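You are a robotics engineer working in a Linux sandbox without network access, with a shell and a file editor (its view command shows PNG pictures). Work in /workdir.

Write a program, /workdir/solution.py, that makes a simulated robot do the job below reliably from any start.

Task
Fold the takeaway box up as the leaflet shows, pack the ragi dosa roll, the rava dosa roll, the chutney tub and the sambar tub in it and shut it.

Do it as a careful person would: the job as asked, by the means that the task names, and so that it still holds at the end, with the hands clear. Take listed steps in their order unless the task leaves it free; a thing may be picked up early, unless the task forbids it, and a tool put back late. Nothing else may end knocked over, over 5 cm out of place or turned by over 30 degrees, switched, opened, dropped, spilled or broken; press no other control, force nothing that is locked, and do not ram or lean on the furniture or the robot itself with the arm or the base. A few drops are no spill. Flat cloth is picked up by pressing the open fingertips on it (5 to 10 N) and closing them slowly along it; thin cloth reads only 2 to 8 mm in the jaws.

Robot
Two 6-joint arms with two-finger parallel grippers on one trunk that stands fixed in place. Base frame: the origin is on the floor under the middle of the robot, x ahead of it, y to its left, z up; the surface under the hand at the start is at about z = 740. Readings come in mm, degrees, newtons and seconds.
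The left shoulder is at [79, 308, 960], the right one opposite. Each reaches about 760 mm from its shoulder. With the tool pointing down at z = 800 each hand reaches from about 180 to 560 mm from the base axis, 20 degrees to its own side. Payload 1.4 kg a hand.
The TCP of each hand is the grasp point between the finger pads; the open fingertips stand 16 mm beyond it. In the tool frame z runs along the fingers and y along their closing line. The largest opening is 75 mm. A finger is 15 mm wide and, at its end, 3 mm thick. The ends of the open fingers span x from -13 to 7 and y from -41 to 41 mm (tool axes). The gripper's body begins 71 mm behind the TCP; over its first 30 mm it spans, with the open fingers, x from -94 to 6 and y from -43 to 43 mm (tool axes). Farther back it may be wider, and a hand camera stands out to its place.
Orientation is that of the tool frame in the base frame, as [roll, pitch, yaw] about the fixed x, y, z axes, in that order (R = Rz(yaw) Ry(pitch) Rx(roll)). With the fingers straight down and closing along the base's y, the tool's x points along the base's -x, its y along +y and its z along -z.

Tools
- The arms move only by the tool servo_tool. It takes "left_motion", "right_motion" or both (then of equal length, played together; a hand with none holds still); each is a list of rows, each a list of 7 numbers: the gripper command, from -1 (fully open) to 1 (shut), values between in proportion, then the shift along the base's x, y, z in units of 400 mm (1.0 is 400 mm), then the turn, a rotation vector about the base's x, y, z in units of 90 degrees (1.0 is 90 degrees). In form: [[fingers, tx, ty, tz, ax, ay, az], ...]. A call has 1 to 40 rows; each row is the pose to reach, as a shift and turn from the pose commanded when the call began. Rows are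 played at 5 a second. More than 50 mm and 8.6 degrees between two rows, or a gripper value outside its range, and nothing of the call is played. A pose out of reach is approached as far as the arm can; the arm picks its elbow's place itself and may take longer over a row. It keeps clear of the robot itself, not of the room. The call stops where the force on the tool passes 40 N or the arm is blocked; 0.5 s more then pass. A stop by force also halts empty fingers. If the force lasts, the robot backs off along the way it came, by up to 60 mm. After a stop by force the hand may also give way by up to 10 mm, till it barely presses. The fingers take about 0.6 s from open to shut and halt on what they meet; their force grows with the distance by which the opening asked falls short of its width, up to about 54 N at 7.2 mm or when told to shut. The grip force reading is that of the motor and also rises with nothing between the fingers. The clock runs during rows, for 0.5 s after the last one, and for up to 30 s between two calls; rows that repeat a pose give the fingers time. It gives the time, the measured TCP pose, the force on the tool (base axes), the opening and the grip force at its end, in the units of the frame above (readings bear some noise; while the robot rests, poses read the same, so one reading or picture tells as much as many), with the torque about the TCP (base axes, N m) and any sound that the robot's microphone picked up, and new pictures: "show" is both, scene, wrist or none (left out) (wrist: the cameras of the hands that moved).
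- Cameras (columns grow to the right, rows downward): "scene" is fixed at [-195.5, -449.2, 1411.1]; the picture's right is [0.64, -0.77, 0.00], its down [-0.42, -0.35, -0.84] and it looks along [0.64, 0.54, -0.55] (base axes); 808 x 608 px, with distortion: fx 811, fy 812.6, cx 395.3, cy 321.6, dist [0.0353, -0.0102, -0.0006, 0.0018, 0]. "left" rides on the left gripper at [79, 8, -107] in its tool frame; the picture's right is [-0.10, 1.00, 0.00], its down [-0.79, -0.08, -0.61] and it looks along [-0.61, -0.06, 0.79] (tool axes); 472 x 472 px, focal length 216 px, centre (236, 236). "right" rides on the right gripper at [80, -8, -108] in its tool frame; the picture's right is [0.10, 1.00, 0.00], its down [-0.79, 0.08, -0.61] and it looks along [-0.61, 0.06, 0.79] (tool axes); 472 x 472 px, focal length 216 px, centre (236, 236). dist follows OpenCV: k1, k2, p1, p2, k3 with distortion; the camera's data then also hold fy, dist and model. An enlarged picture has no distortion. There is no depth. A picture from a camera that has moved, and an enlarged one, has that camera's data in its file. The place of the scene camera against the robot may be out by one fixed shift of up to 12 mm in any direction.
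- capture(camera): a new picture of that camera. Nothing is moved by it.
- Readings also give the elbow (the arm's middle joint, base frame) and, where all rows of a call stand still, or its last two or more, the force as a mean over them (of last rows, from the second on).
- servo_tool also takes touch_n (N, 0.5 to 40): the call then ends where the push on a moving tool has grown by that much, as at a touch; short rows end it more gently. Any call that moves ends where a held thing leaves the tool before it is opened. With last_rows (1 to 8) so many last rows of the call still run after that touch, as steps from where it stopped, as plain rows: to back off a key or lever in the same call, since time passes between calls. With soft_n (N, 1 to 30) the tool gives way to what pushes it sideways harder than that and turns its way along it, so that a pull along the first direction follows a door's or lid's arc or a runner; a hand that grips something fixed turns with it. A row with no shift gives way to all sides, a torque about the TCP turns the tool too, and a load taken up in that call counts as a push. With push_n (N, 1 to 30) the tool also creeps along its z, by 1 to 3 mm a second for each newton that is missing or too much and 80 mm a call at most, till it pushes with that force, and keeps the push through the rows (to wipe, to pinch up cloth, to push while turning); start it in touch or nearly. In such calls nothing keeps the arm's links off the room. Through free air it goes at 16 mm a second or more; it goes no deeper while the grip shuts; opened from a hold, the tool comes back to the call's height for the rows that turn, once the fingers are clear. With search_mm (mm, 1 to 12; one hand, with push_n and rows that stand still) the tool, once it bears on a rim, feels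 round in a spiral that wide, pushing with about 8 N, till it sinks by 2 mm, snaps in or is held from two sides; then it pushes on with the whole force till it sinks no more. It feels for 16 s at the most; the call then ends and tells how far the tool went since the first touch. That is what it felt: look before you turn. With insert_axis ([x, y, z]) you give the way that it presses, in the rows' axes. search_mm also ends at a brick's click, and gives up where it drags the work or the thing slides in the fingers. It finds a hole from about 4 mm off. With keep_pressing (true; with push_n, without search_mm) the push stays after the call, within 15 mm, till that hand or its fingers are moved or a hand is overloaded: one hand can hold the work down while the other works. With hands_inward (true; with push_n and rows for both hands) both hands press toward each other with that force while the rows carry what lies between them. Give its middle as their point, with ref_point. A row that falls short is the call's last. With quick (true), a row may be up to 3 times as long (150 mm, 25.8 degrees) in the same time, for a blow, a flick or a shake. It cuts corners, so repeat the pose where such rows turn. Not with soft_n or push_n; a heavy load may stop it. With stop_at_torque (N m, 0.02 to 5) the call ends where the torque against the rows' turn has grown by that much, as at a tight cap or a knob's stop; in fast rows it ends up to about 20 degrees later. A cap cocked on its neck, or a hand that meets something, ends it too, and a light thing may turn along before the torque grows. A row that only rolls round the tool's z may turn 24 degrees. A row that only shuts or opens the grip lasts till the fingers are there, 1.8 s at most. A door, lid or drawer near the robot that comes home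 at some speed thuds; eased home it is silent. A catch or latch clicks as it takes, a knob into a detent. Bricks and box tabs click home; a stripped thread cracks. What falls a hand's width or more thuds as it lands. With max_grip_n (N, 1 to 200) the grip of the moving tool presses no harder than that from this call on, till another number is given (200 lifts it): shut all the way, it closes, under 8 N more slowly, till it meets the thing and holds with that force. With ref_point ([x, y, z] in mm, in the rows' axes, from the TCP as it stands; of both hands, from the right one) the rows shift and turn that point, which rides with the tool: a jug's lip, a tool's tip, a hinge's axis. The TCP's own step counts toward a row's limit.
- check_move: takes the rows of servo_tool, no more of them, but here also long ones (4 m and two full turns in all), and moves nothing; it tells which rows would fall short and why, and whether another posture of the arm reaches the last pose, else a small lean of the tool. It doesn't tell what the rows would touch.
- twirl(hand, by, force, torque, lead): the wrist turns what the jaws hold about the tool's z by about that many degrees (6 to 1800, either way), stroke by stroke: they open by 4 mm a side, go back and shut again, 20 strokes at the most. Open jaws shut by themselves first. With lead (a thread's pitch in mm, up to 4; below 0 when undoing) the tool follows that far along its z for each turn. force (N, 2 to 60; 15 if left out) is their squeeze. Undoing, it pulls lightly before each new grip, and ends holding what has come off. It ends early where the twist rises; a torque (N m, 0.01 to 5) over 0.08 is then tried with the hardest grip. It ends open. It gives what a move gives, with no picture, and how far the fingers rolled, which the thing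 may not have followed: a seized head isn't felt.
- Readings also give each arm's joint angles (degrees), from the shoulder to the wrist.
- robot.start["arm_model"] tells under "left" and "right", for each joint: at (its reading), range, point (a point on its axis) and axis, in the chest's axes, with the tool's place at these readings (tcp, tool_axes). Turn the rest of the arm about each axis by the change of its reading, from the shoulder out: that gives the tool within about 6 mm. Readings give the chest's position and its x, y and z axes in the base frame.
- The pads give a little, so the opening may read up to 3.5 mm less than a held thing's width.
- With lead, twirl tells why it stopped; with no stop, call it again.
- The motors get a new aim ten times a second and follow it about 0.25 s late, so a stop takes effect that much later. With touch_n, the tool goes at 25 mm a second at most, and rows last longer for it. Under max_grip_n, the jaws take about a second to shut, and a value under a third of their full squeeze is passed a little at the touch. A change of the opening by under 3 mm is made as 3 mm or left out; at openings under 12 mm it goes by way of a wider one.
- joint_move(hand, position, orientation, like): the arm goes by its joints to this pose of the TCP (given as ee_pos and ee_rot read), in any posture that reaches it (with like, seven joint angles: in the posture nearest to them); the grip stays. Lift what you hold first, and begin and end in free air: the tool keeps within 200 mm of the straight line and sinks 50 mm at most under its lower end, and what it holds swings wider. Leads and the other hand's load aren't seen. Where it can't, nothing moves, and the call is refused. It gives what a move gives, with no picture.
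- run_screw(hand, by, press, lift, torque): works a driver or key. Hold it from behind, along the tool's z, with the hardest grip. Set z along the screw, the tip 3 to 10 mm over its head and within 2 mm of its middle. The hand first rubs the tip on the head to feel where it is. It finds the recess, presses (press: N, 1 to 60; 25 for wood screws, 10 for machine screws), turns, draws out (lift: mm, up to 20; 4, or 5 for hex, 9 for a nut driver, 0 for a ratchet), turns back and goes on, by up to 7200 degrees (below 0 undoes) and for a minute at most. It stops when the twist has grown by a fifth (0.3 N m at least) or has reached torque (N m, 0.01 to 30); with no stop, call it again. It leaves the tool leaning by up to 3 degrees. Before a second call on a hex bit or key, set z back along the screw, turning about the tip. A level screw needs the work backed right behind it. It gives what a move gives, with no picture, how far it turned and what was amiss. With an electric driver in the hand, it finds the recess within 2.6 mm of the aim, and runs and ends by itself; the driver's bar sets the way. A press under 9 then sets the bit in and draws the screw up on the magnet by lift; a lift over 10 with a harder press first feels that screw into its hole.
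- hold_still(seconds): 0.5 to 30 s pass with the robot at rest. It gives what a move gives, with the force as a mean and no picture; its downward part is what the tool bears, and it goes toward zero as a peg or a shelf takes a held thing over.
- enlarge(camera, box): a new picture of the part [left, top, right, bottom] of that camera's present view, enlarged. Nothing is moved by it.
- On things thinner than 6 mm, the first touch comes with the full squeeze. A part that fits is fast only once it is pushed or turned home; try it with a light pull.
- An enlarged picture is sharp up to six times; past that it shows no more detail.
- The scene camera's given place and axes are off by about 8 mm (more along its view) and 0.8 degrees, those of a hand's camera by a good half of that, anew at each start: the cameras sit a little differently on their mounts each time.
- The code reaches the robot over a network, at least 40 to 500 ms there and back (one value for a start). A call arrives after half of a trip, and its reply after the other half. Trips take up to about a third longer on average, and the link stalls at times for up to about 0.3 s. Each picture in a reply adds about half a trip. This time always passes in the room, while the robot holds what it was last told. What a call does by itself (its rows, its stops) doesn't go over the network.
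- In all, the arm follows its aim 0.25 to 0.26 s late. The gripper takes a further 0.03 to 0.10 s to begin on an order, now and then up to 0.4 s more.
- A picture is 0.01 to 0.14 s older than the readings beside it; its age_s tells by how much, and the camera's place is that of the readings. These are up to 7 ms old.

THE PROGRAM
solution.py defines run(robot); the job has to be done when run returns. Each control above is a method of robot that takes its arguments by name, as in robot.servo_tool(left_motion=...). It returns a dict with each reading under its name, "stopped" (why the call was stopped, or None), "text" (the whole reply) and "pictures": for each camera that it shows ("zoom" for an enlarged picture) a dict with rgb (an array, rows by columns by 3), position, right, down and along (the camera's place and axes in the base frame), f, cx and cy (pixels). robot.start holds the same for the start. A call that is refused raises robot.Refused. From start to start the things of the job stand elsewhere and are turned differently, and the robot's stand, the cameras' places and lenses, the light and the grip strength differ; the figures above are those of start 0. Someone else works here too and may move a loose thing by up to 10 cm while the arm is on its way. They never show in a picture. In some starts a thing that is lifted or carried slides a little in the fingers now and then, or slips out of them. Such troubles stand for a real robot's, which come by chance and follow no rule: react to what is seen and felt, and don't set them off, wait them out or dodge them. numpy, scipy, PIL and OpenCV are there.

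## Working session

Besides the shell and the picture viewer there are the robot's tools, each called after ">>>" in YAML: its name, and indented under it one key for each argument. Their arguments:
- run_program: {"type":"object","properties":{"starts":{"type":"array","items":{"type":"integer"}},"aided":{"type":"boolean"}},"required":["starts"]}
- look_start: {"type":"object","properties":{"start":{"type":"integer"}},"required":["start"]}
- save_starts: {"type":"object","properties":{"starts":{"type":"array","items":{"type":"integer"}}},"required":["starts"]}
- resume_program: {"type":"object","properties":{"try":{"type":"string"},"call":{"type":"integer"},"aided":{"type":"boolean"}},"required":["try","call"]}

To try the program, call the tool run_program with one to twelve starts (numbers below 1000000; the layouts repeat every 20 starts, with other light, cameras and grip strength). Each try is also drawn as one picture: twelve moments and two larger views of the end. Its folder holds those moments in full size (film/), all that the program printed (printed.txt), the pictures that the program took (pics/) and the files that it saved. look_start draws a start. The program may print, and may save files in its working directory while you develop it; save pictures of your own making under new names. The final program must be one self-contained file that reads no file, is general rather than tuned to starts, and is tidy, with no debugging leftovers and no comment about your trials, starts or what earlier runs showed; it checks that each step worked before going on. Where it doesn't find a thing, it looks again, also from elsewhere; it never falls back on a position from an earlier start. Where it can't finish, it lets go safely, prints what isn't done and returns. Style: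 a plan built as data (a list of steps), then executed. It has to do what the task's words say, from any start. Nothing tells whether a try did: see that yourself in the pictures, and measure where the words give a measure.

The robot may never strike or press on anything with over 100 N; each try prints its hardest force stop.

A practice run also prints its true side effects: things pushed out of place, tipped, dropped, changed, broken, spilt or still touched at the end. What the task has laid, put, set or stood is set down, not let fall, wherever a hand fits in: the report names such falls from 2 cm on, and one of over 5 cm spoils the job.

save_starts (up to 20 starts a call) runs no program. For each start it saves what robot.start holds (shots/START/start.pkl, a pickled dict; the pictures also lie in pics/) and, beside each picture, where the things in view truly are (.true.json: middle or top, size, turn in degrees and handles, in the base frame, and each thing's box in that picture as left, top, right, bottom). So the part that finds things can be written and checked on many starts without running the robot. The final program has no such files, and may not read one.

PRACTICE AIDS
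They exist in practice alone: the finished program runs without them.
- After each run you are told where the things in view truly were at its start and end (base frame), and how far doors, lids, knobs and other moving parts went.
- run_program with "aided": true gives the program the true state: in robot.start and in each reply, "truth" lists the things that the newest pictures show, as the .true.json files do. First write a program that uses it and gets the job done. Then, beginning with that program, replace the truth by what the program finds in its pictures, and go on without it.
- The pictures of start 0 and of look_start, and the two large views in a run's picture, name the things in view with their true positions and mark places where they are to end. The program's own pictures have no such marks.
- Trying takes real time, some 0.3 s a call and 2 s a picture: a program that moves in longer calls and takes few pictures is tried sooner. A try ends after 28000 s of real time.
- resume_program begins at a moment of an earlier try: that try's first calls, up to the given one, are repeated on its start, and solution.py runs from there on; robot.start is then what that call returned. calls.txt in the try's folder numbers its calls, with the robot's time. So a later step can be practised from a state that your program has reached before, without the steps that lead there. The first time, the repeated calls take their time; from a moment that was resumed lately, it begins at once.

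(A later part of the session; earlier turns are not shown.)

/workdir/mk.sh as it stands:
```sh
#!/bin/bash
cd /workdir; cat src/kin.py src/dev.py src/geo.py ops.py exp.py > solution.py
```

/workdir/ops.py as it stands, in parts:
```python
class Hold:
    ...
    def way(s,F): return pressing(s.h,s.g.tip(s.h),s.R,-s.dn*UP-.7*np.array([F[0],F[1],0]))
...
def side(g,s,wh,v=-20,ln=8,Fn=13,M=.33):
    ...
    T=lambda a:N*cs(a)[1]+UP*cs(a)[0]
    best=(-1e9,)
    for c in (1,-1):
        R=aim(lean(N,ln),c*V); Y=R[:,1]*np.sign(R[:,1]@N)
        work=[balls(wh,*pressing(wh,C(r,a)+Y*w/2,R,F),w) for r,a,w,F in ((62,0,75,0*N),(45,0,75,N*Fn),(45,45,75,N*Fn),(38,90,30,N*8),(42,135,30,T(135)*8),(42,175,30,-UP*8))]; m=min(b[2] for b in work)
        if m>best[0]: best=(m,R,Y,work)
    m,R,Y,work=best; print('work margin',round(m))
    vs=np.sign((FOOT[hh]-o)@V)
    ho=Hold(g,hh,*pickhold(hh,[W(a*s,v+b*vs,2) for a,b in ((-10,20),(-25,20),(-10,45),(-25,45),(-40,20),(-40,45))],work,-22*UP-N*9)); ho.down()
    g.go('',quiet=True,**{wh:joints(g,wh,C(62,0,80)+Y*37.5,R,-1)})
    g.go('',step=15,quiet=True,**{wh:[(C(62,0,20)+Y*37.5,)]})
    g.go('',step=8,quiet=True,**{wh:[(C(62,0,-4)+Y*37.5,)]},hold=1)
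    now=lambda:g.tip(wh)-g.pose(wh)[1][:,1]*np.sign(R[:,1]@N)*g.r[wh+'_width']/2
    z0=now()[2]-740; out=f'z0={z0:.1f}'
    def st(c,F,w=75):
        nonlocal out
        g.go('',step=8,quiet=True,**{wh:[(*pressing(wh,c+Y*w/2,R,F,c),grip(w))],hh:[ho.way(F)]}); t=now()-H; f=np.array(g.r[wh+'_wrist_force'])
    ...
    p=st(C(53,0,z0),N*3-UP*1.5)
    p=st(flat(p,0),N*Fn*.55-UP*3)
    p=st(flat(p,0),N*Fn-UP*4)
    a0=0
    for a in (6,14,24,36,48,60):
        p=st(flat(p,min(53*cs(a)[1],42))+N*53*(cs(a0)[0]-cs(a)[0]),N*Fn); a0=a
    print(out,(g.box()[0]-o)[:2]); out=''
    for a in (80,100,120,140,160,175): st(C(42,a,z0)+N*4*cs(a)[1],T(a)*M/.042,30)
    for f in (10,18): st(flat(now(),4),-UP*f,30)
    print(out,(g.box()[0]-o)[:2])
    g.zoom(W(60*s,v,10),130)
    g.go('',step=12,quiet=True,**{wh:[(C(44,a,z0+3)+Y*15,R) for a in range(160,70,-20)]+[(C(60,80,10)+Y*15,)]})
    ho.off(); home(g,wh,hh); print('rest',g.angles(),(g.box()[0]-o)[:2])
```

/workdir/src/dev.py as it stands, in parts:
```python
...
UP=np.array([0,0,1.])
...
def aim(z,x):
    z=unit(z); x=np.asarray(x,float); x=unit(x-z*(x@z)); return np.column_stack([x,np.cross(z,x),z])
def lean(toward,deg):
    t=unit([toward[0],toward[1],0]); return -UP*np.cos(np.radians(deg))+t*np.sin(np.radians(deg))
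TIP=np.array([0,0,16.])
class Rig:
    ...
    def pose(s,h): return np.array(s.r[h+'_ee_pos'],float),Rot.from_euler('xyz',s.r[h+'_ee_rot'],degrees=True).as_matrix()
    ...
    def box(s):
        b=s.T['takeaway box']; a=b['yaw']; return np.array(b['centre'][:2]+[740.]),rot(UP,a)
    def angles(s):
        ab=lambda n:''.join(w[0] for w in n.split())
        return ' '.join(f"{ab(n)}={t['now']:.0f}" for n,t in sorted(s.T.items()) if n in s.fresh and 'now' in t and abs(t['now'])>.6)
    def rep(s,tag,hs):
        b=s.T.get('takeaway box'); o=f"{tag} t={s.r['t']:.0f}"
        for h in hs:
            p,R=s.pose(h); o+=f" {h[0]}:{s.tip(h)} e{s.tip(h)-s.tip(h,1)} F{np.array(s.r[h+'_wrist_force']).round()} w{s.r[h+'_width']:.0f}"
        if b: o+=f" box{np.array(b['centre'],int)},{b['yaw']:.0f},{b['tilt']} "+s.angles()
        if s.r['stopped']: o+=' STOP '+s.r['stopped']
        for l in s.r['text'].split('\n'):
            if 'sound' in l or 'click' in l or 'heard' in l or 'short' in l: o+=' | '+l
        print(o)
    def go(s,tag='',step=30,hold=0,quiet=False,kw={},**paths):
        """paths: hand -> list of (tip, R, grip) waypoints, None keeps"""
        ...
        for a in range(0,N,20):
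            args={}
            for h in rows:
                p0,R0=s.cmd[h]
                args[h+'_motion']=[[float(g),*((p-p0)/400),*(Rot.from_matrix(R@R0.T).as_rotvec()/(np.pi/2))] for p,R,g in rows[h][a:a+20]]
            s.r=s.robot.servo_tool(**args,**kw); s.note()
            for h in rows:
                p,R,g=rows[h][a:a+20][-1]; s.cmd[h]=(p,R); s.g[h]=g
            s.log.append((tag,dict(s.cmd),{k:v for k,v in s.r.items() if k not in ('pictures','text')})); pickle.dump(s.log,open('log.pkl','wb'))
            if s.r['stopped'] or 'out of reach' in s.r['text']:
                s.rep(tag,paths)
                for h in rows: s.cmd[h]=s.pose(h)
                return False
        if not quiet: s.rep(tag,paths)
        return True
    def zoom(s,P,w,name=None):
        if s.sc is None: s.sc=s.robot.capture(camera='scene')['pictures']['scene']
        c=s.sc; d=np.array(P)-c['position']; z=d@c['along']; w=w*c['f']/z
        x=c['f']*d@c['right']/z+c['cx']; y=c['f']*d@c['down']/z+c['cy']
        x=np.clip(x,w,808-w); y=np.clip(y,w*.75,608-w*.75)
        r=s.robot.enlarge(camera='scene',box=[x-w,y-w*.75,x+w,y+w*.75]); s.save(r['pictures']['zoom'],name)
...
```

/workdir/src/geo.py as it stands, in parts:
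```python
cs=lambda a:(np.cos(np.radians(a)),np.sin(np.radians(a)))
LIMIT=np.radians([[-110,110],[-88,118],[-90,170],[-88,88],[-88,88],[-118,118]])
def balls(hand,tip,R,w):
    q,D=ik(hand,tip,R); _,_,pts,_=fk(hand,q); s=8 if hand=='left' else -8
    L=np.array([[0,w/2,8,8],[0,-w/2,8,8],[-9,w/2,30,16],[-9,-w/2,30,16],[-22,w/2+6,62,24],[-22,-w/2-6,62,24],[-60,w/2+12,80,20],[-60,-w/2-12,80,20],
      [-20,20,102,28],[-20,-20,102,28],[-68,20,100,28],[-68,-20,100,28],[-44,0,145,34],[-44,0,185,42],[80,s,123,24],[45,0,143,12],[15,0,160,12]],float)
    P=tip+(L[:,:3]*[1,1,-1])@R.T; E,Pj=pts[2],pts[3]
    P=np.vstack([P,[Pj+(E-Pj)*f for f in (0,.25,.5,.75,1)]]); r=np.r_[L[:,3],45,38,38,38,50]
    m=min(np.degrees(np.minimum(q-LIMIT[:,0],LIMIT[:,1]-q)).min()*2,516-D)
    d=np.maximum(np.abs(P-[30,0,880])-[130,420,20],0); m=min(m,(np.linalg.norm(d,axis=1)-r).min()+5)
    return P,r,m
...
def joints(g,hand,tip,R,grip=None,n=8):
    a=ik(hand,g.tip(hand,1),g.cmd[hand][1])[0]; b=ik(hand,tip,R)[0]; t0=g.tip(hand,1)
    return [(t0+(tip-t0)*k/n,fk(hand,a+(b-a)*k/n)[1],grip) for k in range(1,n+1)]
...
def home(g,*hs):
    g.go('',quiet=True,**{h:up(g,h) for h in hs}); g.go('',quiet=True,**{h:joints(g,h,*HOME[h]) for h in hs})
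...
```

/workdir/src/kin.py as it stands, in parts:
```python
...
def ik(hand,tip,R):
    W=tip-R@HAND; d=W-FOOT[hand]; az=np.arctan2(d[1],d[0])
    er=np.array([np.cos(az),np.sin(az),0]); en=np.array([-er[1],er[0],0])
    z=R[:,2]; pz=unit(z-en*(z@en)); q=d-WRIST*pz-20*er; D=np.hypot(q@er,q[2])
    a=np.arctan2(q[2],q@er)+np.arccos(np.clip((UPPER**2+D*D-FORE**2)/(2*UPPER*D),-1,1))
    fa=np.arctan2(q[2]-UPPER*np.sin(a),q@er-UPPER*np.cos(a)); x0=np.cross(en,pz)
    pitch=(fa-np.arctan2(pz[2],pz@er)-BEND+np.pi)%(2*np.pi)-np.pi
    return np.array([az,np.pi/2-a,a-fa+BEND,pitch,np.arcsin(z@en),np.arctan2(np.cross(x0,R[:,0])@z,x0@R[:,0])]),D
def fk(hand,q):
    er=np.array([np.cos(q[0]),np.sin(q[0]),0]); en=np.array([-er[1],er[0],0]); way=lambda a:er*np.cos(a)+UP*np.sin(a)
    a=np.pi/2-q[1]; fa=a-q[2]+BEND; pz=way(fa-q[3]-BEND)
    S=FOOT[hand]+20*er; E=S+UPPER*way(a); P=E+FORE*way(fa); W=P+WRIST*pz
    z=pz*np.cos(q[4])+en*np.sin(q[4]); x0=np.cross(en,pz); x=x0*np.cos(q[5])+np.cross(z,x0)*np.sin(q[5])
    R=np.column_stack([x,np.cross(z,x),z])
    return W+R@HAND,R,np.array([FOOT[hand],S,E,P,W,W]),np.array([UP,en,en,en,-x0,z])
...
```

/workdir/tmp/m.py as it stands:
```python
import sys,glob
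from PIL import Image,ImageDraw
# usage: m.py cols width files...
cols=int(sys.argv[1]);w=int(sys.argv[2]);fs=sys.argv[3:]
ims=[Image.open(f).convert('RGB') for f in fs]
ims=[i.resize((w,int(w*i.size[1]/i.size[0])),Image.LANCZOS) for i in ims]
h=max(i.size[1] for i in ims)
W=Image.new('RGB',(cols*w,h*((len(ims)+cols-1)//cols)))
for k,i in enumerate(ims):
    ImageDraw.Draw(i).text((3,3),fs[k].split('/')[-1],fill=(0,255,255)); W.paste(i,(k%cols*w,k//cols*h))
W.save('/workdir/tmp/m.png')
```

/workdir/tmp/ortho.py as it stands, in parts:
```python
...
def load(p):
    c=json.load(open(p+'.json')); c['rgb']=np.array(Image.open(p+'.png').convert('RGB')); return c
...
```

>>> run_program:
  starts: [3]
  aided: true

```text
start 3: the program ran to its end; ended at 115 s after 63 calls; force stops 2, the hardest at 40 N; side effects: none; picture: runs/019_start3/film.png
truly, at the start (base frame, mm): takeaway box middle [340.0, 75.0, 741.0], turned 151.0 degrees; ragi dosa roll middle [341.0, -335.0, 756.0], turned -50.0 degrees; takeaway box inside top [339.0, 74.0, 743.0], turned 151.0 degrees; rava dosa roll middle [378.0, -382.0, 756.0], turned -53.0 degrees; chutney tub middle [217.0, 432.0, 754.0], turned -82.0 degrees; sambar tub middle [522.0, 582.0, 754.0], turned 162.0 degrees; steel dosa platter middle [360.0, -358.0, 744.0], turned -52.0 degrees; takeaway box right front ear middle [297.0, 240.0, 741.0], turned to -0.0 degrees (shut 90.0, open 0.0); takeaway box front wall middle [400.0, 182.0, 741.0], turned to -0.0 degrees (shut 90.0, open 0.0); takeaway box wall top middle [415.0, 208.0, 741.0], turned to -0.0 degrees (shut 90.0, open 0.0); takeaway box inner wall middle [429.0, 234.0, 741.0], turned to -0.0 degrees (shut 90.0, open 0.0); takeaway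 box right side middle [237.0, 133.0, 741.0], turned to 0.0 degrees (shut 90.0, open 0.0); takeaway box left lid wing middle [314.0, -191.0, 741.0], turned to 0.0 degrees (shut 90.0, open 0.0); takeaway box left front ear middle [503.0, 124.0, 741.0], turned to -0.0 degrees (shut 90.0, open 0.0); takeaway box lid flap middle [166.0, -234.0, 741.0], turned to 0.0 degrees (shut 90.0, open 0.0); takeaway box right back ear middle [177.0, 26.0, 741.0], turned to 0.0 degrees (shut 90.0, open 0.0)
truly, at the end (base frame, mm): takeaway box middle [316.0, 82.0, 741.0], turned 150.0 degrees; ragi dosa roll middle [341.0, -335.0, 756.0], turned -50.0 degrees; takeaway box inside top [315.0, 81.0, 743.0], turned 150.0 degrees; rava dosa roll middle [378.0, -382.0, 756.0], turned -53.0 degrees; chutney tub middle [217.0, 432.0, 754.0], turned -82.0 degrees; sambar tub middle [522.0, 582.0, 754.0], turned 162.0 degrees; steel dosa platter middle [360.0, -358.0, 744.0], turned -52.0 degrees; takeaway box right front ear middle [277.0, 247.0, 747.0], turned to -0.0 degrees (shut 90.0, open 0.0); takeaway box inner wall middle [409.0, 240.0, 742.0], turned to -0.0 degrees (shut 90.0, open 0.0); takeaway box wall top middle [394.0, 214.0, 742.0], turned to -0.0 degrees (shut 90.0, open 0.0); takeaway box left lid wing middle [285.0, -183.0, 742.0], turned to 0.1 degrees (shut 90.0, open 0.0); takeaway box front wall middle [379.0, 189.0, 742.0], turned to 0.0 degrees (shut 90.0, open 0.0); takeaway box right side middle [215.0, 142.0, 747.0], turned to 12.2 degrees (shut 90.0, open 0.0); takeaway box lid flap middle [137.0, -224.0, 742.0], turned to 0.0 degrees (shut 90.0, open 0.0); takeaway box lid middle [194.0, -126.0, 742.0], turned to -0.0 degrees (shut 90.0, open 0.0); takeaway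 box left back ear middle [356.0, -83.0, 743.0], turned to 0.3 degrees (shut 90.0, open 0.0)
truly, parts that move: takeaway box right front ear turns from 90 (shut) to 0 (open) degrees: -0 at the start, -0 to -0 on the way, -0 at the end; takeaway box front wall turns from 90 (shut) to 0 (open) degrees: -0 at the start, -0 to 0.2 on the way, 0 at the end; takeaway box wall top turns from 90 (shut) to 0 (open) degrees: -0 at the start, -0 to -0 on the way, -0 at the end; takeaway box inner wall turns from 90 (shut) to 0 (open) degrees: -0 at the start, -0 to -0 on the way, -0 at the end; takeaway box right side turns from 90 (shut) to 0 (open) degrees: 0 at the start, 0 to 35.4 on the way, 12.2 at the end; takeaway box left lid wing turns from 90 (shut) to 0 (open) degrees: 0 at the start, 0 to 0.1 on the way, 0.1 at the end; takeaway box left front ear turns from 90 (shut) to 0 (open) degrees: -0 at the start, -0 to -0 on the way, 0 at the end; takeaway box lid flap turns from 90 (shut) to 0 (open) degrees: 0 at the start, 0 to 0 on the way, 0 at the end
s limit at 40 N (the readings are from after the stop); the commanded pose is now the measured one | left hand out of reach, approached as far as the arm can: row 1 (row 1: the arm would meet the robot's body; short by 6.0 mm and 1.0 degrees)
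 t=95 r:[328.8  24.3 783.8] e[-0.1 -2.2  4.3] F[-6. -6.  0.] w30 l:[299.4  95.3 741.2] e[ 26.7 -23.9  20.9] F[-6.  2. 24.] w0 box[322  76 741],149,0 ls=2 rs=12 | left hand out of reach, approached as far as the arm can: row 1 (row 1: the arm would meet the robot's body; short by 4.0 mm and 0.0 degrees)
 t=96 r:[328.   25.4 781.3] e[ 2.5 -4.2 13.6] F[ 3.  3. -0.] w30 l:[299.4  95.3 741.2] e[ 30.9 -27.1  23.2] F[-5.  3. 22.] w0 box[322  76 741],149,0 ls=2 rs=12 | left hand out of reach, approached as far as the arm can: row 1 (row 1: the arm would meet the robot's body; short by 7.0 mm and 1.0 degrees)
 t=97 r:[328.5  26.7 778.3] e[ 1.2 -3.1 25.2] F[-0.  0.  1.] w30 l:[299.5  95.2 741.3] e[ 36.6 -31.3  26.1] F[-6.  2. 23.] w0 box[322  76 741],149,0 ls=2 rs=12 | left hand out of reach, approached as far as the arm can: row 1 (row 1: the arm would meet the robot's body; short by 8.0 mm and 1.0 degrees)
 t=98 r:[328.6  26.4 773. ] e[-3.4 -1.7 31.6] F[ 4.  5. -2.] w30 l:[299.5  95.2 741.3] e[ 41.3 -34.8  28.3] F[-5.  2. 24.] w0 box[322  76 741],149,0 ls=2 rs=12 | left hand out of reach, approached as far as the arm can: row 1 (row 1: the arm would meet the robot's body; short by 7.0 mm and 1.0 degrees)
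 t=100 r:[328.7  26.5 768.9] e[-1. -1. 29.] F[ 5.  5. -1.] w30 l:[299.6  95.1 741.3] e[ 43.  -36.1  29. ] F[-6.  1. 23.] w0 box[322  76 741],149,0 ls=2 rs=12 | left hand out of reach, approached as far as the arm can: row 1 (row 1: the arm would meet the robot's body; short by 7.0 mm and 1.0 degrees)
 t=101 r:[328.7  26.3 764.5] e[-2.3 -2.2 31.1] F[-1. -2. -0.] w30 l:[299.6  95.1 741.4] e[ 42.9 -36.   29.1] F[-5.  2. 22.] w0 box[322  76 741],149,0 ls=2 rs=12 | left hand out of reach, approached as far as the arm can: row 1 (row 1: the arm would meet the robot's body; short by 7.0 mm and 1.0 degrees)
 |22,18 F1,-0 h3:2 |-40,42 F3,-3 h26:2 |-45,38 F-3,0 h24:2 |-46,36 F1,-0 h22:2 |-47,33 F-0,1 h23:2 |-46,28 F2,-2 h24:2 |-46,24 F2,-1 h23:2 |-46,20 F-0,-0 h22:2 [ 0. -2.]
 t=106 l:[299.8  95.  741.5] e[  0.   0. -15.] F[-5.  2. 23.] w0 box[322  76 741],149,0 ls=2 rs=12 | left hand out of reach, approached as far as the arm can: row 2 (row 2: the arm would meet the robot's body; short by 8.0 mm and 1.0 degrees)
rest rs=12 [-6.  4.]
```

```bash
cd /workdir && cut -c1-330 runs/019_start3/printed.txt | head -16; python3 tmp/m.py 3 540 runs/019_start3/film/0[123467]*
```

```text
work margin 13
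hold right (1, 30, 120, 180, 35)
 t=35 l:[353.3 108.9 805.4] e[-43.9  23.8  -2.4] F[ 3. -0. -2.] w75 r:[350.6  78.3 745.2] e[11.  25.9 34.4] F[3. 0. 3.] w0 box[327  80 741],151,0 rs=12 STOP stopped in row 4 (right hand): the force on the tool passed its limit at 40 N (the readings are from after the stop); the commanded pose is now the measured one
z0=-0.3 |60,1 F5,6 h23:0 |49,1 F1,3 h25:-0 |46,2 F6,-2 h26:0 |46,8 F12,-3 h26:6 |44,14 F6,-5 h26:14 |42,23 F12,-6 h26:23 |36,33 F12,-1 h25:35 |-30,50 F1,-1 h22:12 |-52,52 F-3,-2 h3:12 [-13.   5.]
 |-36,51 F-3,-1 h26:12 |-48,49 F4,0 h30:12 |-54,42 F4,0 h32:12 |-54,29 F3,2 h32:12 |-48,13 F3,2 h33:12 |-41,3 F3,12 h33:12 |-41,3 F3,9 h32:12 |-40,2 F-1,19 h31:12 [-13.   5.]
rest rs=12 [-18.   3.]
work margin 32
hold left (3, 30, 300, 30, 35)
 t=72 l:[300.4  95.1 742.9] e[ 41.1 -35.6  28.1] F[-4.  4. 21.] w0 box[324  77 741],151,0 rs=12 | left hand out of reach, approached as far as the arm can: row 3 (row 3: the arm would meet the robot's body; short by 4.0 mm and 1.0 degrees)
 t=81 r:[404.7 -19.  745. ] e[ 17.9 -13.9  -1.6] F[ 2.  2. 14.] w74 l:[300.6  95.1 743. ] e[ 35.7 -30.6  25.9] F[-1.  0. 15.] w0 box[324  76 741],151,0 rs=12 | left hand out of reach, approached as far as the arm can: row 1 (row 1: the arm would meet the robot's body; short by 7.0 mm and 1.0 degrees)
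 t=82 r:[404.6 -19.4 744.9] e[23.5 -9.8 -2.2] F[-3. -3. 14.] w75 l:[300.6  95.1 743. ] e[ 26.1 -23.6  20.7] F[-1.  1. 16.] w0 box[324  76 741],151,0 rs=12 | left hand out of reach, approached as far as the arm can: row 1 (row 1: the arm would meet the robot's body; short by 6.0 mm and 1.0 degrees)
 t=83 r:[402.9 -17.8 745.4] e[ 40.5 -14.6  -4.6] F[ 6.  3. 14.] w75 l:[300.6  95.1 743. ] e[ 12.6 -13.7  12.6] F[-1.  1. 16.] w0 box[324  76 741],151,0 rs=12 | left hand out of reach, approached as far as the arm can: row 1 (row 1: the arm would meet the robot's body; short by 4.0 mm and 1.0 degrees)
 t=84 r:[401.9 -17.4 746. ] e[ 40.7 -14.9 -12.8] F[-1. -4. 12.] w75 l:[300.6  95.1 743. ] e[ 12.6 -13.7  12.6] F[-2.  2. 16.] w0 box[324  76 741],151,0 rs=12 | left hand out of reach, approached as far as the arm can: row 1 (row 1: the arm would meet the robot's body; short by 4.0 mm and 1.0 degrees)
 t=85 r:[399.5 -15.4 747. ] e[ 40.  -13.6 -19.1] F[ 1. -5.  9.] w75 l:[300.6  95.1 743. ] e[ 12.6 -13.7  12.6] F[-2.  2. 17.] w0 box[324  76 741],151,0 rs=12 | left hand out of reach, approached as far as the arm can: row 2 (row 2: the arm would meet the robot's body; short by 6.0 mm and 1.0 degrees)
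 t=86 r:[390.5  -9.7 749. ] e[ 34.8 -10.7 -25.9] F[ 1. -6.  7.] w75 l:[300.6  95.1 743. ] e[ 12.6 -13.7  12.6] F[-1.  2. 16.] w0 box[324  76 741],151,0 rs=12 | left hand out of reach, approached as far as the arm can: row 1 (row 1: the arm would meet the robot's body; short by 3.0 mm and 1.0 degrees)
 t=88 r:[386.5  -7.  750.8] e[ 41.8 -15.  -33.9] F[  1. -10.   1.] w75 l:[300.5  95.2 743. ] e[ 12.5 -13.6  12.6] F[-3.  2. 18.] w0 box[324  76 741],151,0 rs=12 | left hand out of reach, approached as far as the arm can: row 2 (row 2: the arm would meet the robot's body; short by 6.0 mm and 1.0 degrees)
```

View /workdir/tmp/m.png

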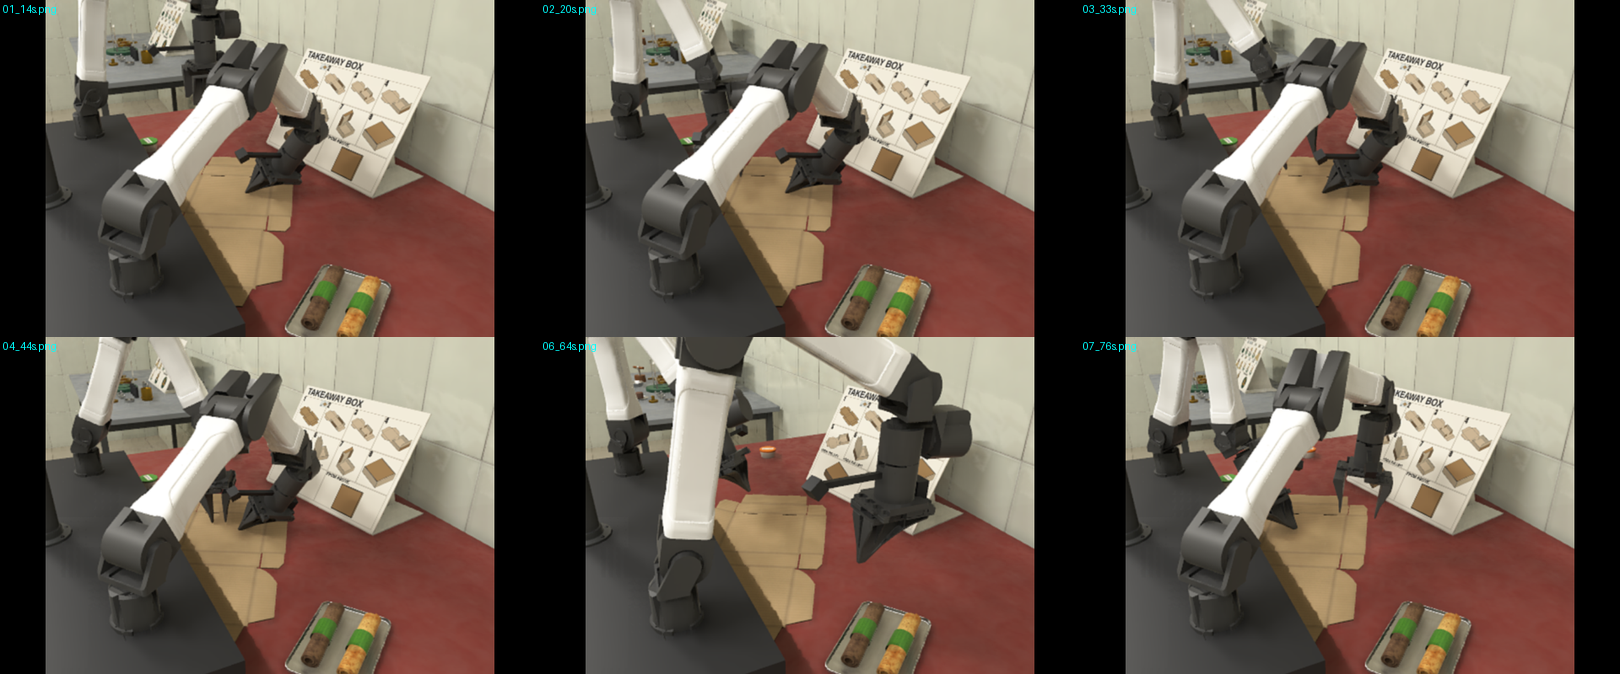

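```bash
cd /workdir && cat > exp.py <<'E'
import re
def run(robot):
    g=Rig(robot); home(g,'left','right'); rng=np.random.default_rng(1); out=[]
    def rows(h,ways):
        p0,R0=g.cmd[h]; return [[gr,*((t-R@TIP-p0)/400),*(Rot.from_matrix(R@R0.T).as_rotvec()/(np.pi/2))] for t,R,gr in ways]
    def rnd(h,tip,mx=45):
        while 1:
            R=aim(lean(cs(rng.uniform(0,360)),rng.uniform(0,mx)),[*cs(rng.uniform(0,360)),0])
            if balls(h,tip,R,0)[2]>10: return R
    n=0
    for i in range(170):
        h='left'; gr=rng.choice([-1.,1.]); t=np.array([400,rng.uniform(-40,260),rng.uniform(742,900)]); R=rnd(h,t,60 if i%2 else 35)
        ways=joints(g,h,t,R,gr,4)+[(t-[8*k,0,0],R,gr) for k in range(1,37)]
        r=robot.check_move(left_motion=rows(h,ways)); out.append(('body',ways,r['text']))
        if i<2: print(r['text'][:600])
    for i in range(230):
        c=np.array([rng.uniform(320,420),rng.uniform(-60,60),745]); W={}
        for h,s in (('left',1),('right',-1)):
            gr=rng.choice([-1.,1.]); t=c+[rng.uniform(-60,60),s*170,rng.uniform(0,70)]; R=rnd(h,t-[0,s*110,0],35)
            W[h]=joints(g,h,t,R,gr,4)+[(t-[0,s*4.5*k,0],R,gr) for k in range(1,37)]
        r=robot.check_move(left_motion=rows('left',W['left']),right_motion=rows('right',W['right'])); out.append(('arm',W,r['text']))
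        if i<1: print(r['text'][:600])
    pickle.dump(out,open('col.pkl','wb'))
E
./mk.sh
```

```text
(no output)
```

>>> run_program:
  starts: [3]

```text
start 3: the program ran to its end; ended at 160 s after 402 calls; force stops 0; side effects: none; picture: runs/020_start3/film.png
truly, at the start (base frame, mm): takeaway box middle [340.0, 75.0, 741.0], turned 151.0 degrees; ragi dosa roll middle [341.0, -335.0, 756.0], turned -50.0 degrees; takeaway box inside top [339.0, 74.0, 743.0], turned 151.0 degrees; rava dosa roll middle [378.0, -382.0, 756.0], turned -53.0 degrees; chutney tub middle [217.0, 432.0, 754.0], turned -82.0 degrees; sambar tub middle [522.0, 582.0, 754.0], turned 162.0 degrees; steel dosa platter middle [360.0, -358.0, 744.0], turned -52.0 degrees; takeaway box right front ear middle [297.0, 240.0, 741.0], turned to -0.0 degrees (shut 90.0, open 0.0); takeaway box front wall middle [400.0, 182.0, 741.0], turned to -0.0 degrees (shut 90.0, open 0.0); takeaway box wall top middle [415.0, 208.0, 741.0], turned to -0.0 degrees (shut 90.0, open 0.0); takeaway box inner wall middle [429.0, 234.0, 741.0], turned to -0.0 degrees (shut 90.0, open 0.0); takeaway box right side middle [237.0, 133.0, 741.0], turned to 0.0 degrees (shut 90.0, open 0.0); takeaway box left lid wing middle [314.0, -191.0, 741.0], turned to 0.0 degrees (shut 90.0, open 0.0); takeaway box left front ear middle [503.0, 124.0, 741.0], turned to -0.0 degrees (shut 90.0, open 0.0); takeaway box lid flap middle [166.0, -234.0, 741.0], turned to 0.0 degrees (shut 90.0, open 0.0); takeaway box right back ear middle [177.0, 26.0, 741.0], turned to 0.0 degrees (shut 90.0, open 0.0)
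truly, at the end (base frame, mm): takeaway box middle [340.0, 75.0, 741.0], turned 151.0 degrees; ragi dosa roll middle [341.0, -335.0, 756.0], turned -50.0 degrees; takeaway box inside top [339.0, 74.0, 743.0], turned 151.0 degrees; rava dosa roll middle [378.0, -382.0, 756.0], turned -53.0 degrees; chutney tub middle [217.0, 432.0, 754.0], turned -82.0 degrees; sambar tub middle [522.0, 582.0, 754.0], turned 162.0 degrees; steel dosa platter middle [360.0, -358.0, 744.0], turned -52.0 degrees; takeaway box right front ear middle [297.0, 240.0, 741.0], turned to -0.0 degrees (shut 90.0, open 0.0); takeaway box left lid wing middle [314.0, -191.0, 741.0], turned to 0.0 degrees (shut 90.0, open 0.0); takeaway box inner wall middle [429.0, 234.0, 741.0], turned to -0.0 degrees (shut 90.0, open 0.0); takeaway box wall top middle [415.0, 208.0, 741.0], turned to -0.0 degrees (shut 90.0, open 0.0); takeaway box front wall middle [400.0, 182.0, 741.0], turned to -0.0 degrees (shut 90.0, open 0.0); takeaway box lid flap middle [166.0, -234.0, 741.0], turned to 0.0 degrees (shut 90.0, open 0.0); takeaway box right side middle [237.0, 133.0, 741.0], turned to 0.0 degrees (shut 90.0, open 0.0); takeaway box lid middle [221.0, -135.0, 741.0], turned to 0.0 degrees (shut 90.0, open 0.0); takeaway box left back ear middle [382.0, -90.0, 741.0], turned to 0.0 degrees (shut 90.0, open 0.0)
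truly, parts that move: takeaway box right front ear turns from 90 (shut) to 0 (open) degrees: -0 at the start, -0 to -0 on the way, -0 at the end; takeaway box front wall turns from 90 (shut) to 0 (open) degrees: -0 at the start, -0 to -0 on the way, -0 at the end; takeaway box wall top turns from 90 (shut) to 0 (open) degrees: -0 at the start, -0 to -0 on the way, -0 at the end; takeaway box inner wall turns from 90 (shut) to 0 (open) degrees: -0 at the start, -0 to -0 on the way, -0 at the end; takeaway box right side turns from 90 (shut) to 0 (open) degrees: 0 at the start, 0 to 0 on the way, 0 at the end; takeaway box left lid wing turns from 90 (shut) to 0 (open) degrees: 0 at the start, 0 to 0 on the way, 0 at the end; takeaway box left front ear turns from 90 (shut) to 0 (open) degrees: -0 at the start, -0 to -0 on the way, -0 at the end; takeaway box lid flap turns from 90 (shut) to 0 (open) degrees: 0 at the start, 0 to 0 on the way, 0 at the end
left hand would fall short: row 28, 29, 30, 31, 32, 33, 34, 35, 36, 37, 38, 39, 40 (row 28: the arm would meet the robot's body; short by 10.0 mm and 0.0 degrees; no clear posture reaches the last pose from here)
left hand would fall short: row 28, 29, 30, 31, 32, 33, 34, 35, 36, 37, 38, 39, 40 (row 28: the arm would meet the robot's body; short by 10.0 mm and 0.0 degrees; no clear posture reaches the last pose from here)
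left hand would fall short: row 32, 36, 37, 38, 39, 40 (row 32: the arm would meet the other arm; short by 5.0 mm and 0.0 degrees; no clear posture reaches the last pose from here; it does with the tool turned by [-15.0, 1.0, 2.0] degrees about the base axes)
```

```bash
cd /workdir && cat > tmp/fitcol.py <<'E'
import pickle,re,sys
exec(open('src/kin.py').read()); exec(open('src/dev.py').read()); exec(open('src/geo.py').read())
from scipy.optimize import least_squares
D=pickle.load(open('runs/020_start3/col.pkl','rb'))
def first(t,what):
    m=[(int(a),float(c)) for a,b,c in re.findall(r"\(row (\d+): ([^;]*); short by ([\d.]+)",t) if what in b]
    return min(m) if m else None
B=[];A=[];free=[]
for k,W,t in D:
    if k=='body':
        f=first(t,'body')
        if f and f[0]>5: tp,R,gr=W[f[0]-1]; B.append((tp+[f[1],0,0],R,(1-gr)*37.5))
    else:
        f=first(t,'other arm')
        if f and f[0]>5:
            A.append([(W[h][f[0]-1][0]+[0,s*4,0],W[h][0+f[0]-1][1],(1-W[h][0][2])*37.5) for h,s in (('left',1),('right',-1))])
print(len(B),len(A))
import collections
def chest(P,r):
    d=np.maximum(np.abs(P-[30,0,880])-[130,420,20],0); return np.linalg.norm(d,axis=1)-r
c=[chest(*balls('left',*b)[:2]) for b in B]
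by=collections.defaultdict(list)
for x,b in zip(c,B): by[x.argmin()].append(int(x.min()))
for k in sorted(by): print('chest ball',k,sorted(by[k]))
by=collections.defaultdict(list)
for a in A:
    l,r=balls('left',*a[0]),balls('right',*a[1]); d=np.linalg.norm(l[0][:,None]-r[0][None],axis=2)-l[1][:,None]-r[1][None]
    i,j=np.unravel_index(d.argmin(),d.shape); by[tuple(sorted((int(i),int(j))))].append(int(d.min()))
for k in sorted(by): print(k,sorted(by[k]),end='; ')
pickle.dump((A,B),open('tmp/AB.pkl','wb'))
E
python3 tmp/fitcol.py
```

```text
145 51
chest ball 0 [0, 13, 17, 20, 29]
chest ball 1 [-8, 5]
chest ball 2 [-16, -14, -14, -8, -2, 6, 9, 9, 12, 16, 25, 27]
chest ball 3 [-16, -3, 4, 4]
chest ball 4 [-10, -1, -1, 3, 4, 7, 10, 12, 23]
chest ball 5 [-21, -19, -15, -10, -6, -6, -5, -1, 3, 6, 7, 7, 7, 19, 24, 25, 26]
chest ball 6 [3]
chest ball 7 [-15, -9, -4, 5, 6, 14, 17, 18]
chest ball 8 [12]
chest ball 9 [0, 11, 15, 17, 21, 21, 22, 25, 26, 27]
chest ball 10 [-13, 11, 22]
chest ball 11 [-13, 0, 7, 10, 11, 16, 19, 19, 20, 21, 22, 27]
chest ball 13 [-30, -22, -10, -5, 3, 9, 13]
chest ball 14 [-24, -24, -24, -24, -24, -24, -24, -24, -24, -24, -24, -23, -22, -20, -20, -20, -18, -16, -14, -13, -12, -11, -11, -10, -9, -7, -6, -5, -3, -2, -2, -1, -1, 0, 1, 2, 2, 3, 3, 4, 5, 7, 8, 8, 10, 10, 10, 12, 15, 20, 22, 26, 39]
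chest ball 15 [43]
(0, 7) [76]; (1, 4) [-6]; (2, 9) [12]; (4, 9) [46]; (4, 14) [18]; (6, 6) [16]; (6, 7) [31]; (6, 9) [-8]; (6, 11) [2, 26, 28]; (7, 8) [-8]; (7, 9) [1]; (8, 10) [28]; (8, 11) [45]; (8, 14) [-23, -20]; (9, 10) [-2]; (9, 13) [37]; (9, 14) [-32, 17]; (10, 10) [29, 41]; (10, 11) [13, 24]; (10, 13) [56, 57]; (10, 14) [-12, -8, 31]; (10, 17) [34]; (11, 13) [58]; (11, 14) [-32, -11, 43]; (11, 15) [-10]; (12, 14) [0]; (13, 14) [4, 48, 57]; (13, 17) [36]; (14, 14) [-15]; (14, 15) [-4, 0]; (14, 16) [-9]; (17, 17) [22, 34, 37, 42, 48, 53]; 
```

```bash
cd /workdir && cat > tmp/fitcol2.py <<'E'
import pickle
exec(open('src/kin.py').read()); exec(open('src/dev.py').read()); exec(open('src/geo.py').read())
from scipy.optimize import least_squares
A,B=pickle.load(open('tmp/AB.pkl','rb'))
def fr(h,t,R,w):
    q,_=ik(h,t,R); pts=fk(h,q)[2]; return t,R,w,pts[2],pts[3],pts[4]
FB=[fr('left',*b) for b in B]; FA=[(fr('left',*a[0]),fr('right',*a[1])) for a in A]
st=lambda F:[np.array([f[i] for f in F]) for i in range(6)]
FB=st(FB); FL=st([a[0] for a in FA]); FR=st([a[1] for a in FA])
def sph(F,p):
    t,R,w,E,P,W=F; out=[];r=[]
    # hand capsule from (x0,h0) to (x1,h1), fingers
    for f in np.linspace(0,1,6):
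        l=np.array([p[0]+(p[2]-p[0])*f,0,-(p[1]+(p[3]-p[1])*f)]); out.append(t+R@l); r.append(p[4]+(p[5]-p[4])*f)
    for f in np.linspace(0,1,3): out.append(W+(P-W)*f); r.append(p[6]+(p[7]-p[6])*f)
    for f in np.linspace(0.1,1,7): out.append(P+(E-P)*f); r.append(p[8])
    for s in (1,-1):
      for f in (0,.5,1):
        l=np.stack([w*0+p[9]+(p[11]-p[9])*f,s*(w/2*p[15]+p[16]),w*0-(p[10]+(p[12]-p[10])*f)],1); out.append(t+np.einsum('nij,nj->ni',R,l)); r.append(p[13]+(p[14]-p[13])*f)
    return np.stack(out,1),np.array(r)
def res(p,parts=False):
    P,r=sph(FB,p); lo=np.array([-100,-420,p[18]]); hi=np.array([p[17],420,p[19]])
    d=np.linalg.norm(np.maximum(np.maximum(lo-P,P-hi),0),axis=2)-r
    l,rr=sph(FL,p)[0],sph(FR,p)[0]; e=np.linalg.norm(l[:,:,None]-rr[:,None],axis=3)-r[:,None]-r[None]-p[20]
    if parts: return d,e
    return np.r_[d.min(1),e.reshape(len(e),-1).min(1),.02*(p-p0)]
p0=np.array([-44,100,-44,180,55,50,50,55,50,0,10,-40,75,20,40,1,0,160,860,900,0.])
best=None
rng=np.random.default_rng(0)
for i in range(25):
    s=least_squares(res,p0+rng.normal(0,8,21)*(np.arange(21)!=15),loss='soft_l1',f_scale=3)
    if best is None or s.cost<best.cost: best=s
print(best.x.round(1),best.cost); d,e=res(best.x,True)
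print(np.percentile(d.min(1),[0,5,25,50,75,95,100]),np.bincount(d.argmin(1)))
e=e.reshape(len(e),-1).min(1); print(np.percentile(e,[0,5,25,50,75,95,100]))
E
python3 tmp/fitcol2.py
```

```text
[-137.1  100.5  180.6   56.2  -16.6    0.3   50.3   29.5   52.5   32.6  -94.1  -72.8   31.4   -0.3    0.1    4.2  -82.4  247.7  704.8  812.8   36.1] 780.6762204447105
[-1.2 -0.3 -0.1  0.1  0.1  0.3  3.1] [ 0  0  0  0  1 27  1  0  0  0  0  0  0  0  0  0 20 33 26  4 21 12]
[-37.9 -12.6  -3.4   0.1   4.8  19.   24.1]
```

```bash
cd /workdir && python3 - <<'E'
s=open('tmp/fitcol2.py').read()
s=s.replace("d=np.linalg.norm(np.maximum(np.maximum(lo-P,P-hi),0),axis=2)-r","o=np.maximum(lo-P,P-hi); d=np.linalg.norm(np.maximum(o,0),axis=2)+np.minimum(o.max(2),0)-r")
s=s.replace(".02*(p-p0)",".05*(p-p0),3*(p[15]-1)").replace("range(25)","range(12)")
s+="\nprint(np.bincount(res(best.x,True)[1].min(2).argmin(1)))\n"
open('tmp/fitcol2.py','w').write(s)
E
python3 tmp/fitcol2.py
```

```text
[ -47.3   67.1   89.4  176.5  -12.4  -33.9  -26.9   28.8    5.2   70.3   -0.8 -116.8   25.   -31.8  -34.7    2.   -51.5  248.7  816.7  891.8   85.8] 2824.669205633456
[-18.7 -10.7  -3.3   0.1   3.3  13.4  20.5] [41 33  7  4  1  1  1  0  0  0  0  0  0  0  0  0 16 10  4 16 11]
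[-47.2 -17.7  -5.    0.    7.   28.2  68.3]
[ 2  1  0  0  0  1  0  0 36  0  0  0  0  0  1  0  4  2  1  0  2  1]
```

```bash
cd /workdir && cat > tmp/fitcol3.py <<'E'
import pickle
exec(open('src/kin.py').read()); exec(open('src/dev.py').read()); exec(open('src/geo.py').read())
from scipy.optimize import least_squares
A,B=pickle.load(open('tmp/AB.pkl','rb'))
def fr(h,t,R,w):
    q,_=ik(h,t,R); _,_,pts,ax=fk(h,q); return t,R,w,pts[2],pts[3],pts[4],ax[4],ax[3]
st=lambda F:[np.array([f[i] for f in F]) for i in range(8)]
FB=st([fr('left',*b) for b in B]); FL=st([fr('left',*a[0]) for a in A]); FR=st([fr('right',*a[1]) for a in A])
L0=np.array([[0,0,8,8],[-9,0,30,16],[-22,6,62,24],[-60,12,80,20],[-20,20,102,28],[-68,20,100,28],[-44,0,145,34]],float)
p0=np.r_[L0.ravel(), 42, 55,35, 15,45, 40, 160,860,900, 15,15]
def sph(F,p):
    t,R,w,E,P,W,out,en=F; o=[];r=[]; L=p[:28].reshape(7,4)
    for i,(x,y,h,rr) in enumerate(L):
        for s in (1,-1):
            l=np.stack([w*0+x,s*(y+(w/2 if i<4 else w*0)),w*0-h],1); o.append(t+np.einsum('nij,nj->ni',R,l)); r.append(rr)
    o+=[W,W+out*p[29],P+en*p[31],P-en*p[31]]; r+=[p[28],p[30],p[32],p[32]]
    for f in np.linspace(0.2,1,5): o.append(P+(E-P)*f); r.append(p[33])
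    return np.stack(o,1),np.array(r)
def res(p,parts=False):
    P,r=sph(FB,p); lo=np.array([-100,-420,p[35]]); hi=np.array([p[34],420,p[36]])
    o=np.maximum(lo-P,P-hi); d=np.linalg.norm(np.maximum(o,0),axis=2)+np.minimum(o.max(2),0)-r-p[37]
    l,rr=sph(FL,p)[0],sph(FR,p)[0]; e=np.linalg.norm(l[:,:,None]-rr[:,None],axis=3)-r[:,None]-r[None]-p[38]
    if parts: return d,e
    return np.r_[d.min(1),e.reshape(len(e),-1).min(1),.25*(p-p0)]
best=None; rng=np.random.default_rng(0)
for i in range(6):
    s=least_squares(res,p0+rng.normal(0,4,len(p0)),loss='soft_l1',f_scale=4)
    if best is None or s.cost<best.cost: best=s
print(best.x[:28].reshape(7,4).round(),best.x[28:].round(),best.cost); d,e=res(best.x,True)
print(np.percentile(d.min(1),[0,5,25,50,75,95,100]),np.bincount(d.argmin(1)))
print(np.percentile(e.reshape(len(e),-1).min(1),[0,5,25,50,75,95,100]),np.bincount(e.min(2).argmin(1)))
E
python3 tmp/fitcol3.py
```

```text
[[ 60. -49.   8.   5.]
 [-13. -17.  16.  12.]
 [-13.  -8.  59.  14.]
 [-62.  22.  76.   5.]
 [-14.  27.  80.  23.]
 [-72.  21.  91.  26.]
 [ 68.   0. 145.  18.]] [ 40.  71.  38.   5.  50.  40. 206. 834. 891. -27.  -1.] 2258.7450301139083
[-20.5  -6.1  -2.2  -0.4   2.6  11.7  24.2] [13 10 15 13  3  3  1  1 22 34  2 14  6  5  3]
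[-16.8 -11.5  -4.4   0.    3.5   9.2  14.9] [ 1  0  1  1  0  0  1  0  0  2  2  1  2  1  2 33  0  4]
```

```bash
cd /workdir && python3 - <<'E'
s=open('src/geo.py').read()
s=s.replace("_,_,pts,_=fk(hand,q); s=8","_,_,pts,ax=fk(hand,q); s=8")
s=s.replace("P=np.vstack([P,[Pj+(E-Pj)*f for f in (0,.25,.5,.75,1)]]); r=np.r_[L[:,3],45,38,38,38,50]","P=np.vstack([P,pts[4]+ax[4]*66,[Pj+(E-Pj)*f for f in (0,.25,.5,.75,1)]]); r=np.r_[L[:,3],40,54,40,40,40,50]")
s=s.replace("[80,s,123,24]","[80,s,123,20]")
s=s.replace("d=np.maximum(np.abs(P-[30,0,880])-[130,420,20],0); m=min(m,(np.linalg.norm(d,axis=1)-r).min()+5)","m=min(m,chest(P,r).min())")
s=s.replace("def balls(","def chest(P,r): return np.linalg.norm(np.maximum(np.abs(P-[30,0,864])-[140,420,28],0),axis=1)-r\ndef balls(")
open('src/geo.py','w').write(s)
s=open('tmp/fitcol.py').read()
a=s.index('def chest'); b=s.index('c=[chest')
open('tmp/fitcol.py','w').write(s[:a]+s[b:])
E
python3 tmp/fitcol.py
```

```text
145 51
chest ball 0 [-8, -8, -8, 0, 0, 0, 3, 11, 12, 19, 20]
chest ball 1 [-5, -5, -4, -4]
chest ball 2 [-16, -12, -10, -9, -3, -2, 4, 6, 6, 6, 17]
chest ball 3 [-14, -13, -13, -13, -10, -10, 0, 2]
chest ball 4 [-20, -11, -10, -9, -5, -5, -3, -2, -2, 0, 6, 8]
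chest ball 5 [-23, -15, -15, -12, -11, -5, -3, -2, 4, 6, 7, 7, 16, 17, 21]
chest ball 7 [-18, -15, -15, -8, -7, -4, -3, -2, 0, 7, 8, 8, 8, 17]
chest ball 8 [-11, 13, 14, 15, 16, 17]
chest ball 9 [1, 5, 7, 11, 13, 15, 17]
chest ball 10 [-18, 4, 12]
chest ball 11 [-1, 1, 4, 4, 6, 9, 10, 17]
chest ball 12 [-34, -11]
chest ball 13 [-19, -15, -4]
chest ball 14 [-20, -20, -20, -20, -20, -20, -20, -20, -20, -20, -17, -15, -15, -14, -13, -12, -12, -11, -10, -8, -8, -7, -6, -4, -2, -1, -1, 0, 1, 2, 4, 10, 10, 13, 14, 22, 24, 51]
chest ball 15 [25]
chest ball 16 [4]
chest ball 17 [-8]
(1, 4) [-6]; (6, 9) [-8]; (6, 17) [0, 0]; (7, 8) [-8]; (8, 14) [-19, -16]; (9, 14) [-28]; (9, 17) [23]; (10, 17) [-7, -1, 3]; (11, 14) [-28]; (11, 15) [-10, -5]; (11, 17) [-2, 4]; (12, 14) [4]; (13, 17) [-8, -3]; (14, 16) [-5]; (14, 17) [-3, 1, 6, 9, 20]; (15, 17) [-10]; (17, 17) [-11, -11, -10, -10, -8, -8, -8, -5, -4, -3, -2, -1, 0, 0, 2, 2, 2, 3, 5]; (17, 18) [-1, 0, 0, 0, 7]; 
```

```bash
cd /workdir && python3 - <<'E'
s=open('src/geo.py').read()
s=s.replace("m=min(m,chest(P,r).min())","m=min(m,chest(P,r).min()-15)")
open('src/geo.py','w').write(s)
s=open('src/dev.py').read()
s=s.replace("""                s.rep(tag,paths)
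                for h in rows: s.cmd[h]=s.pose(h)""","""                print('  !!',tag,int(s.r['t']),(s.r['stopped'] or '')[:80],*[l[:5]+l[l.index('('):][:60] for l in s.r['text'].split('\\n') if 'out of reach' in l])
                for h in rows:
                    if s.r['stopped'] or h+' hand out of reach' in s.r['text']: s.cmd[h]=s.pose(h)""")
s=s.replace("            s.log.append(","            for l in s.r['text'].split('\\n'):\n                if 'sound' in l or 'click' in l or 'heard' in l: print('  ##',l[:100])\n            s.log.append(")
open('src/dev.py','w').write(s)
s=open('ops.py').read()
s=s.replace("dn=22","dn=19").replace("-.7*np","-.6*np").replace("-22*UP-N*9","-20*UP-N*9")
a=s.index("    a0=0\n"); b=s.index("    for f in (10,18)")
s=s[:a]+'''    a0=0
    for a in (6,14,23,33):
        p=st(flat(p,53*cs(a)[1])+N*53*(cs(a0)[0]-cs(a)[0]),N*Fn*(1+a/150)); a0=a
    g.go('',step=12,quiet=True,**{wh:[(p+Y*37.5,R),(C(68,12,z0)+Y*37.5,R),(C(66,0,z0+2)+Y*37.5,R)],hh:[ho.way(0*N)]})
    print(out,(g.box()[0]-o)[:2],g.angles()); out=''
    p=st(C(52,0,z0+2),N*5); p=st(flat(p,2),N*Fn); a0=10
    for a in (25,40,55,70):
        p=st(flat(p,min(53*cs(a)[1]-9,34))+N*53*(cs(a0)[0]-cs(a)[0]),N*Fn); a0=a
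    print(out,(g.box()[0]-o)[:2]); out=''
    for a in (90,110,130,150,165,175): st(C(40,a,z0)+N*4*cs(a)[1],T(a)*M/.042,30)
'''+s[b:]
s=s.replace("M=.33","M=.45")
open('ops.py','w').write(s)
E
cat > exp.py <<'E'
def run(robot):
    g=Rig(robot); home(g,'left','right')
    side(g,1,'left',-30)
    side(g,-1,'right',v=50)
    g.zoom(g.box()[0],250)
E
./mk.sh
```

```text
(no output)
```

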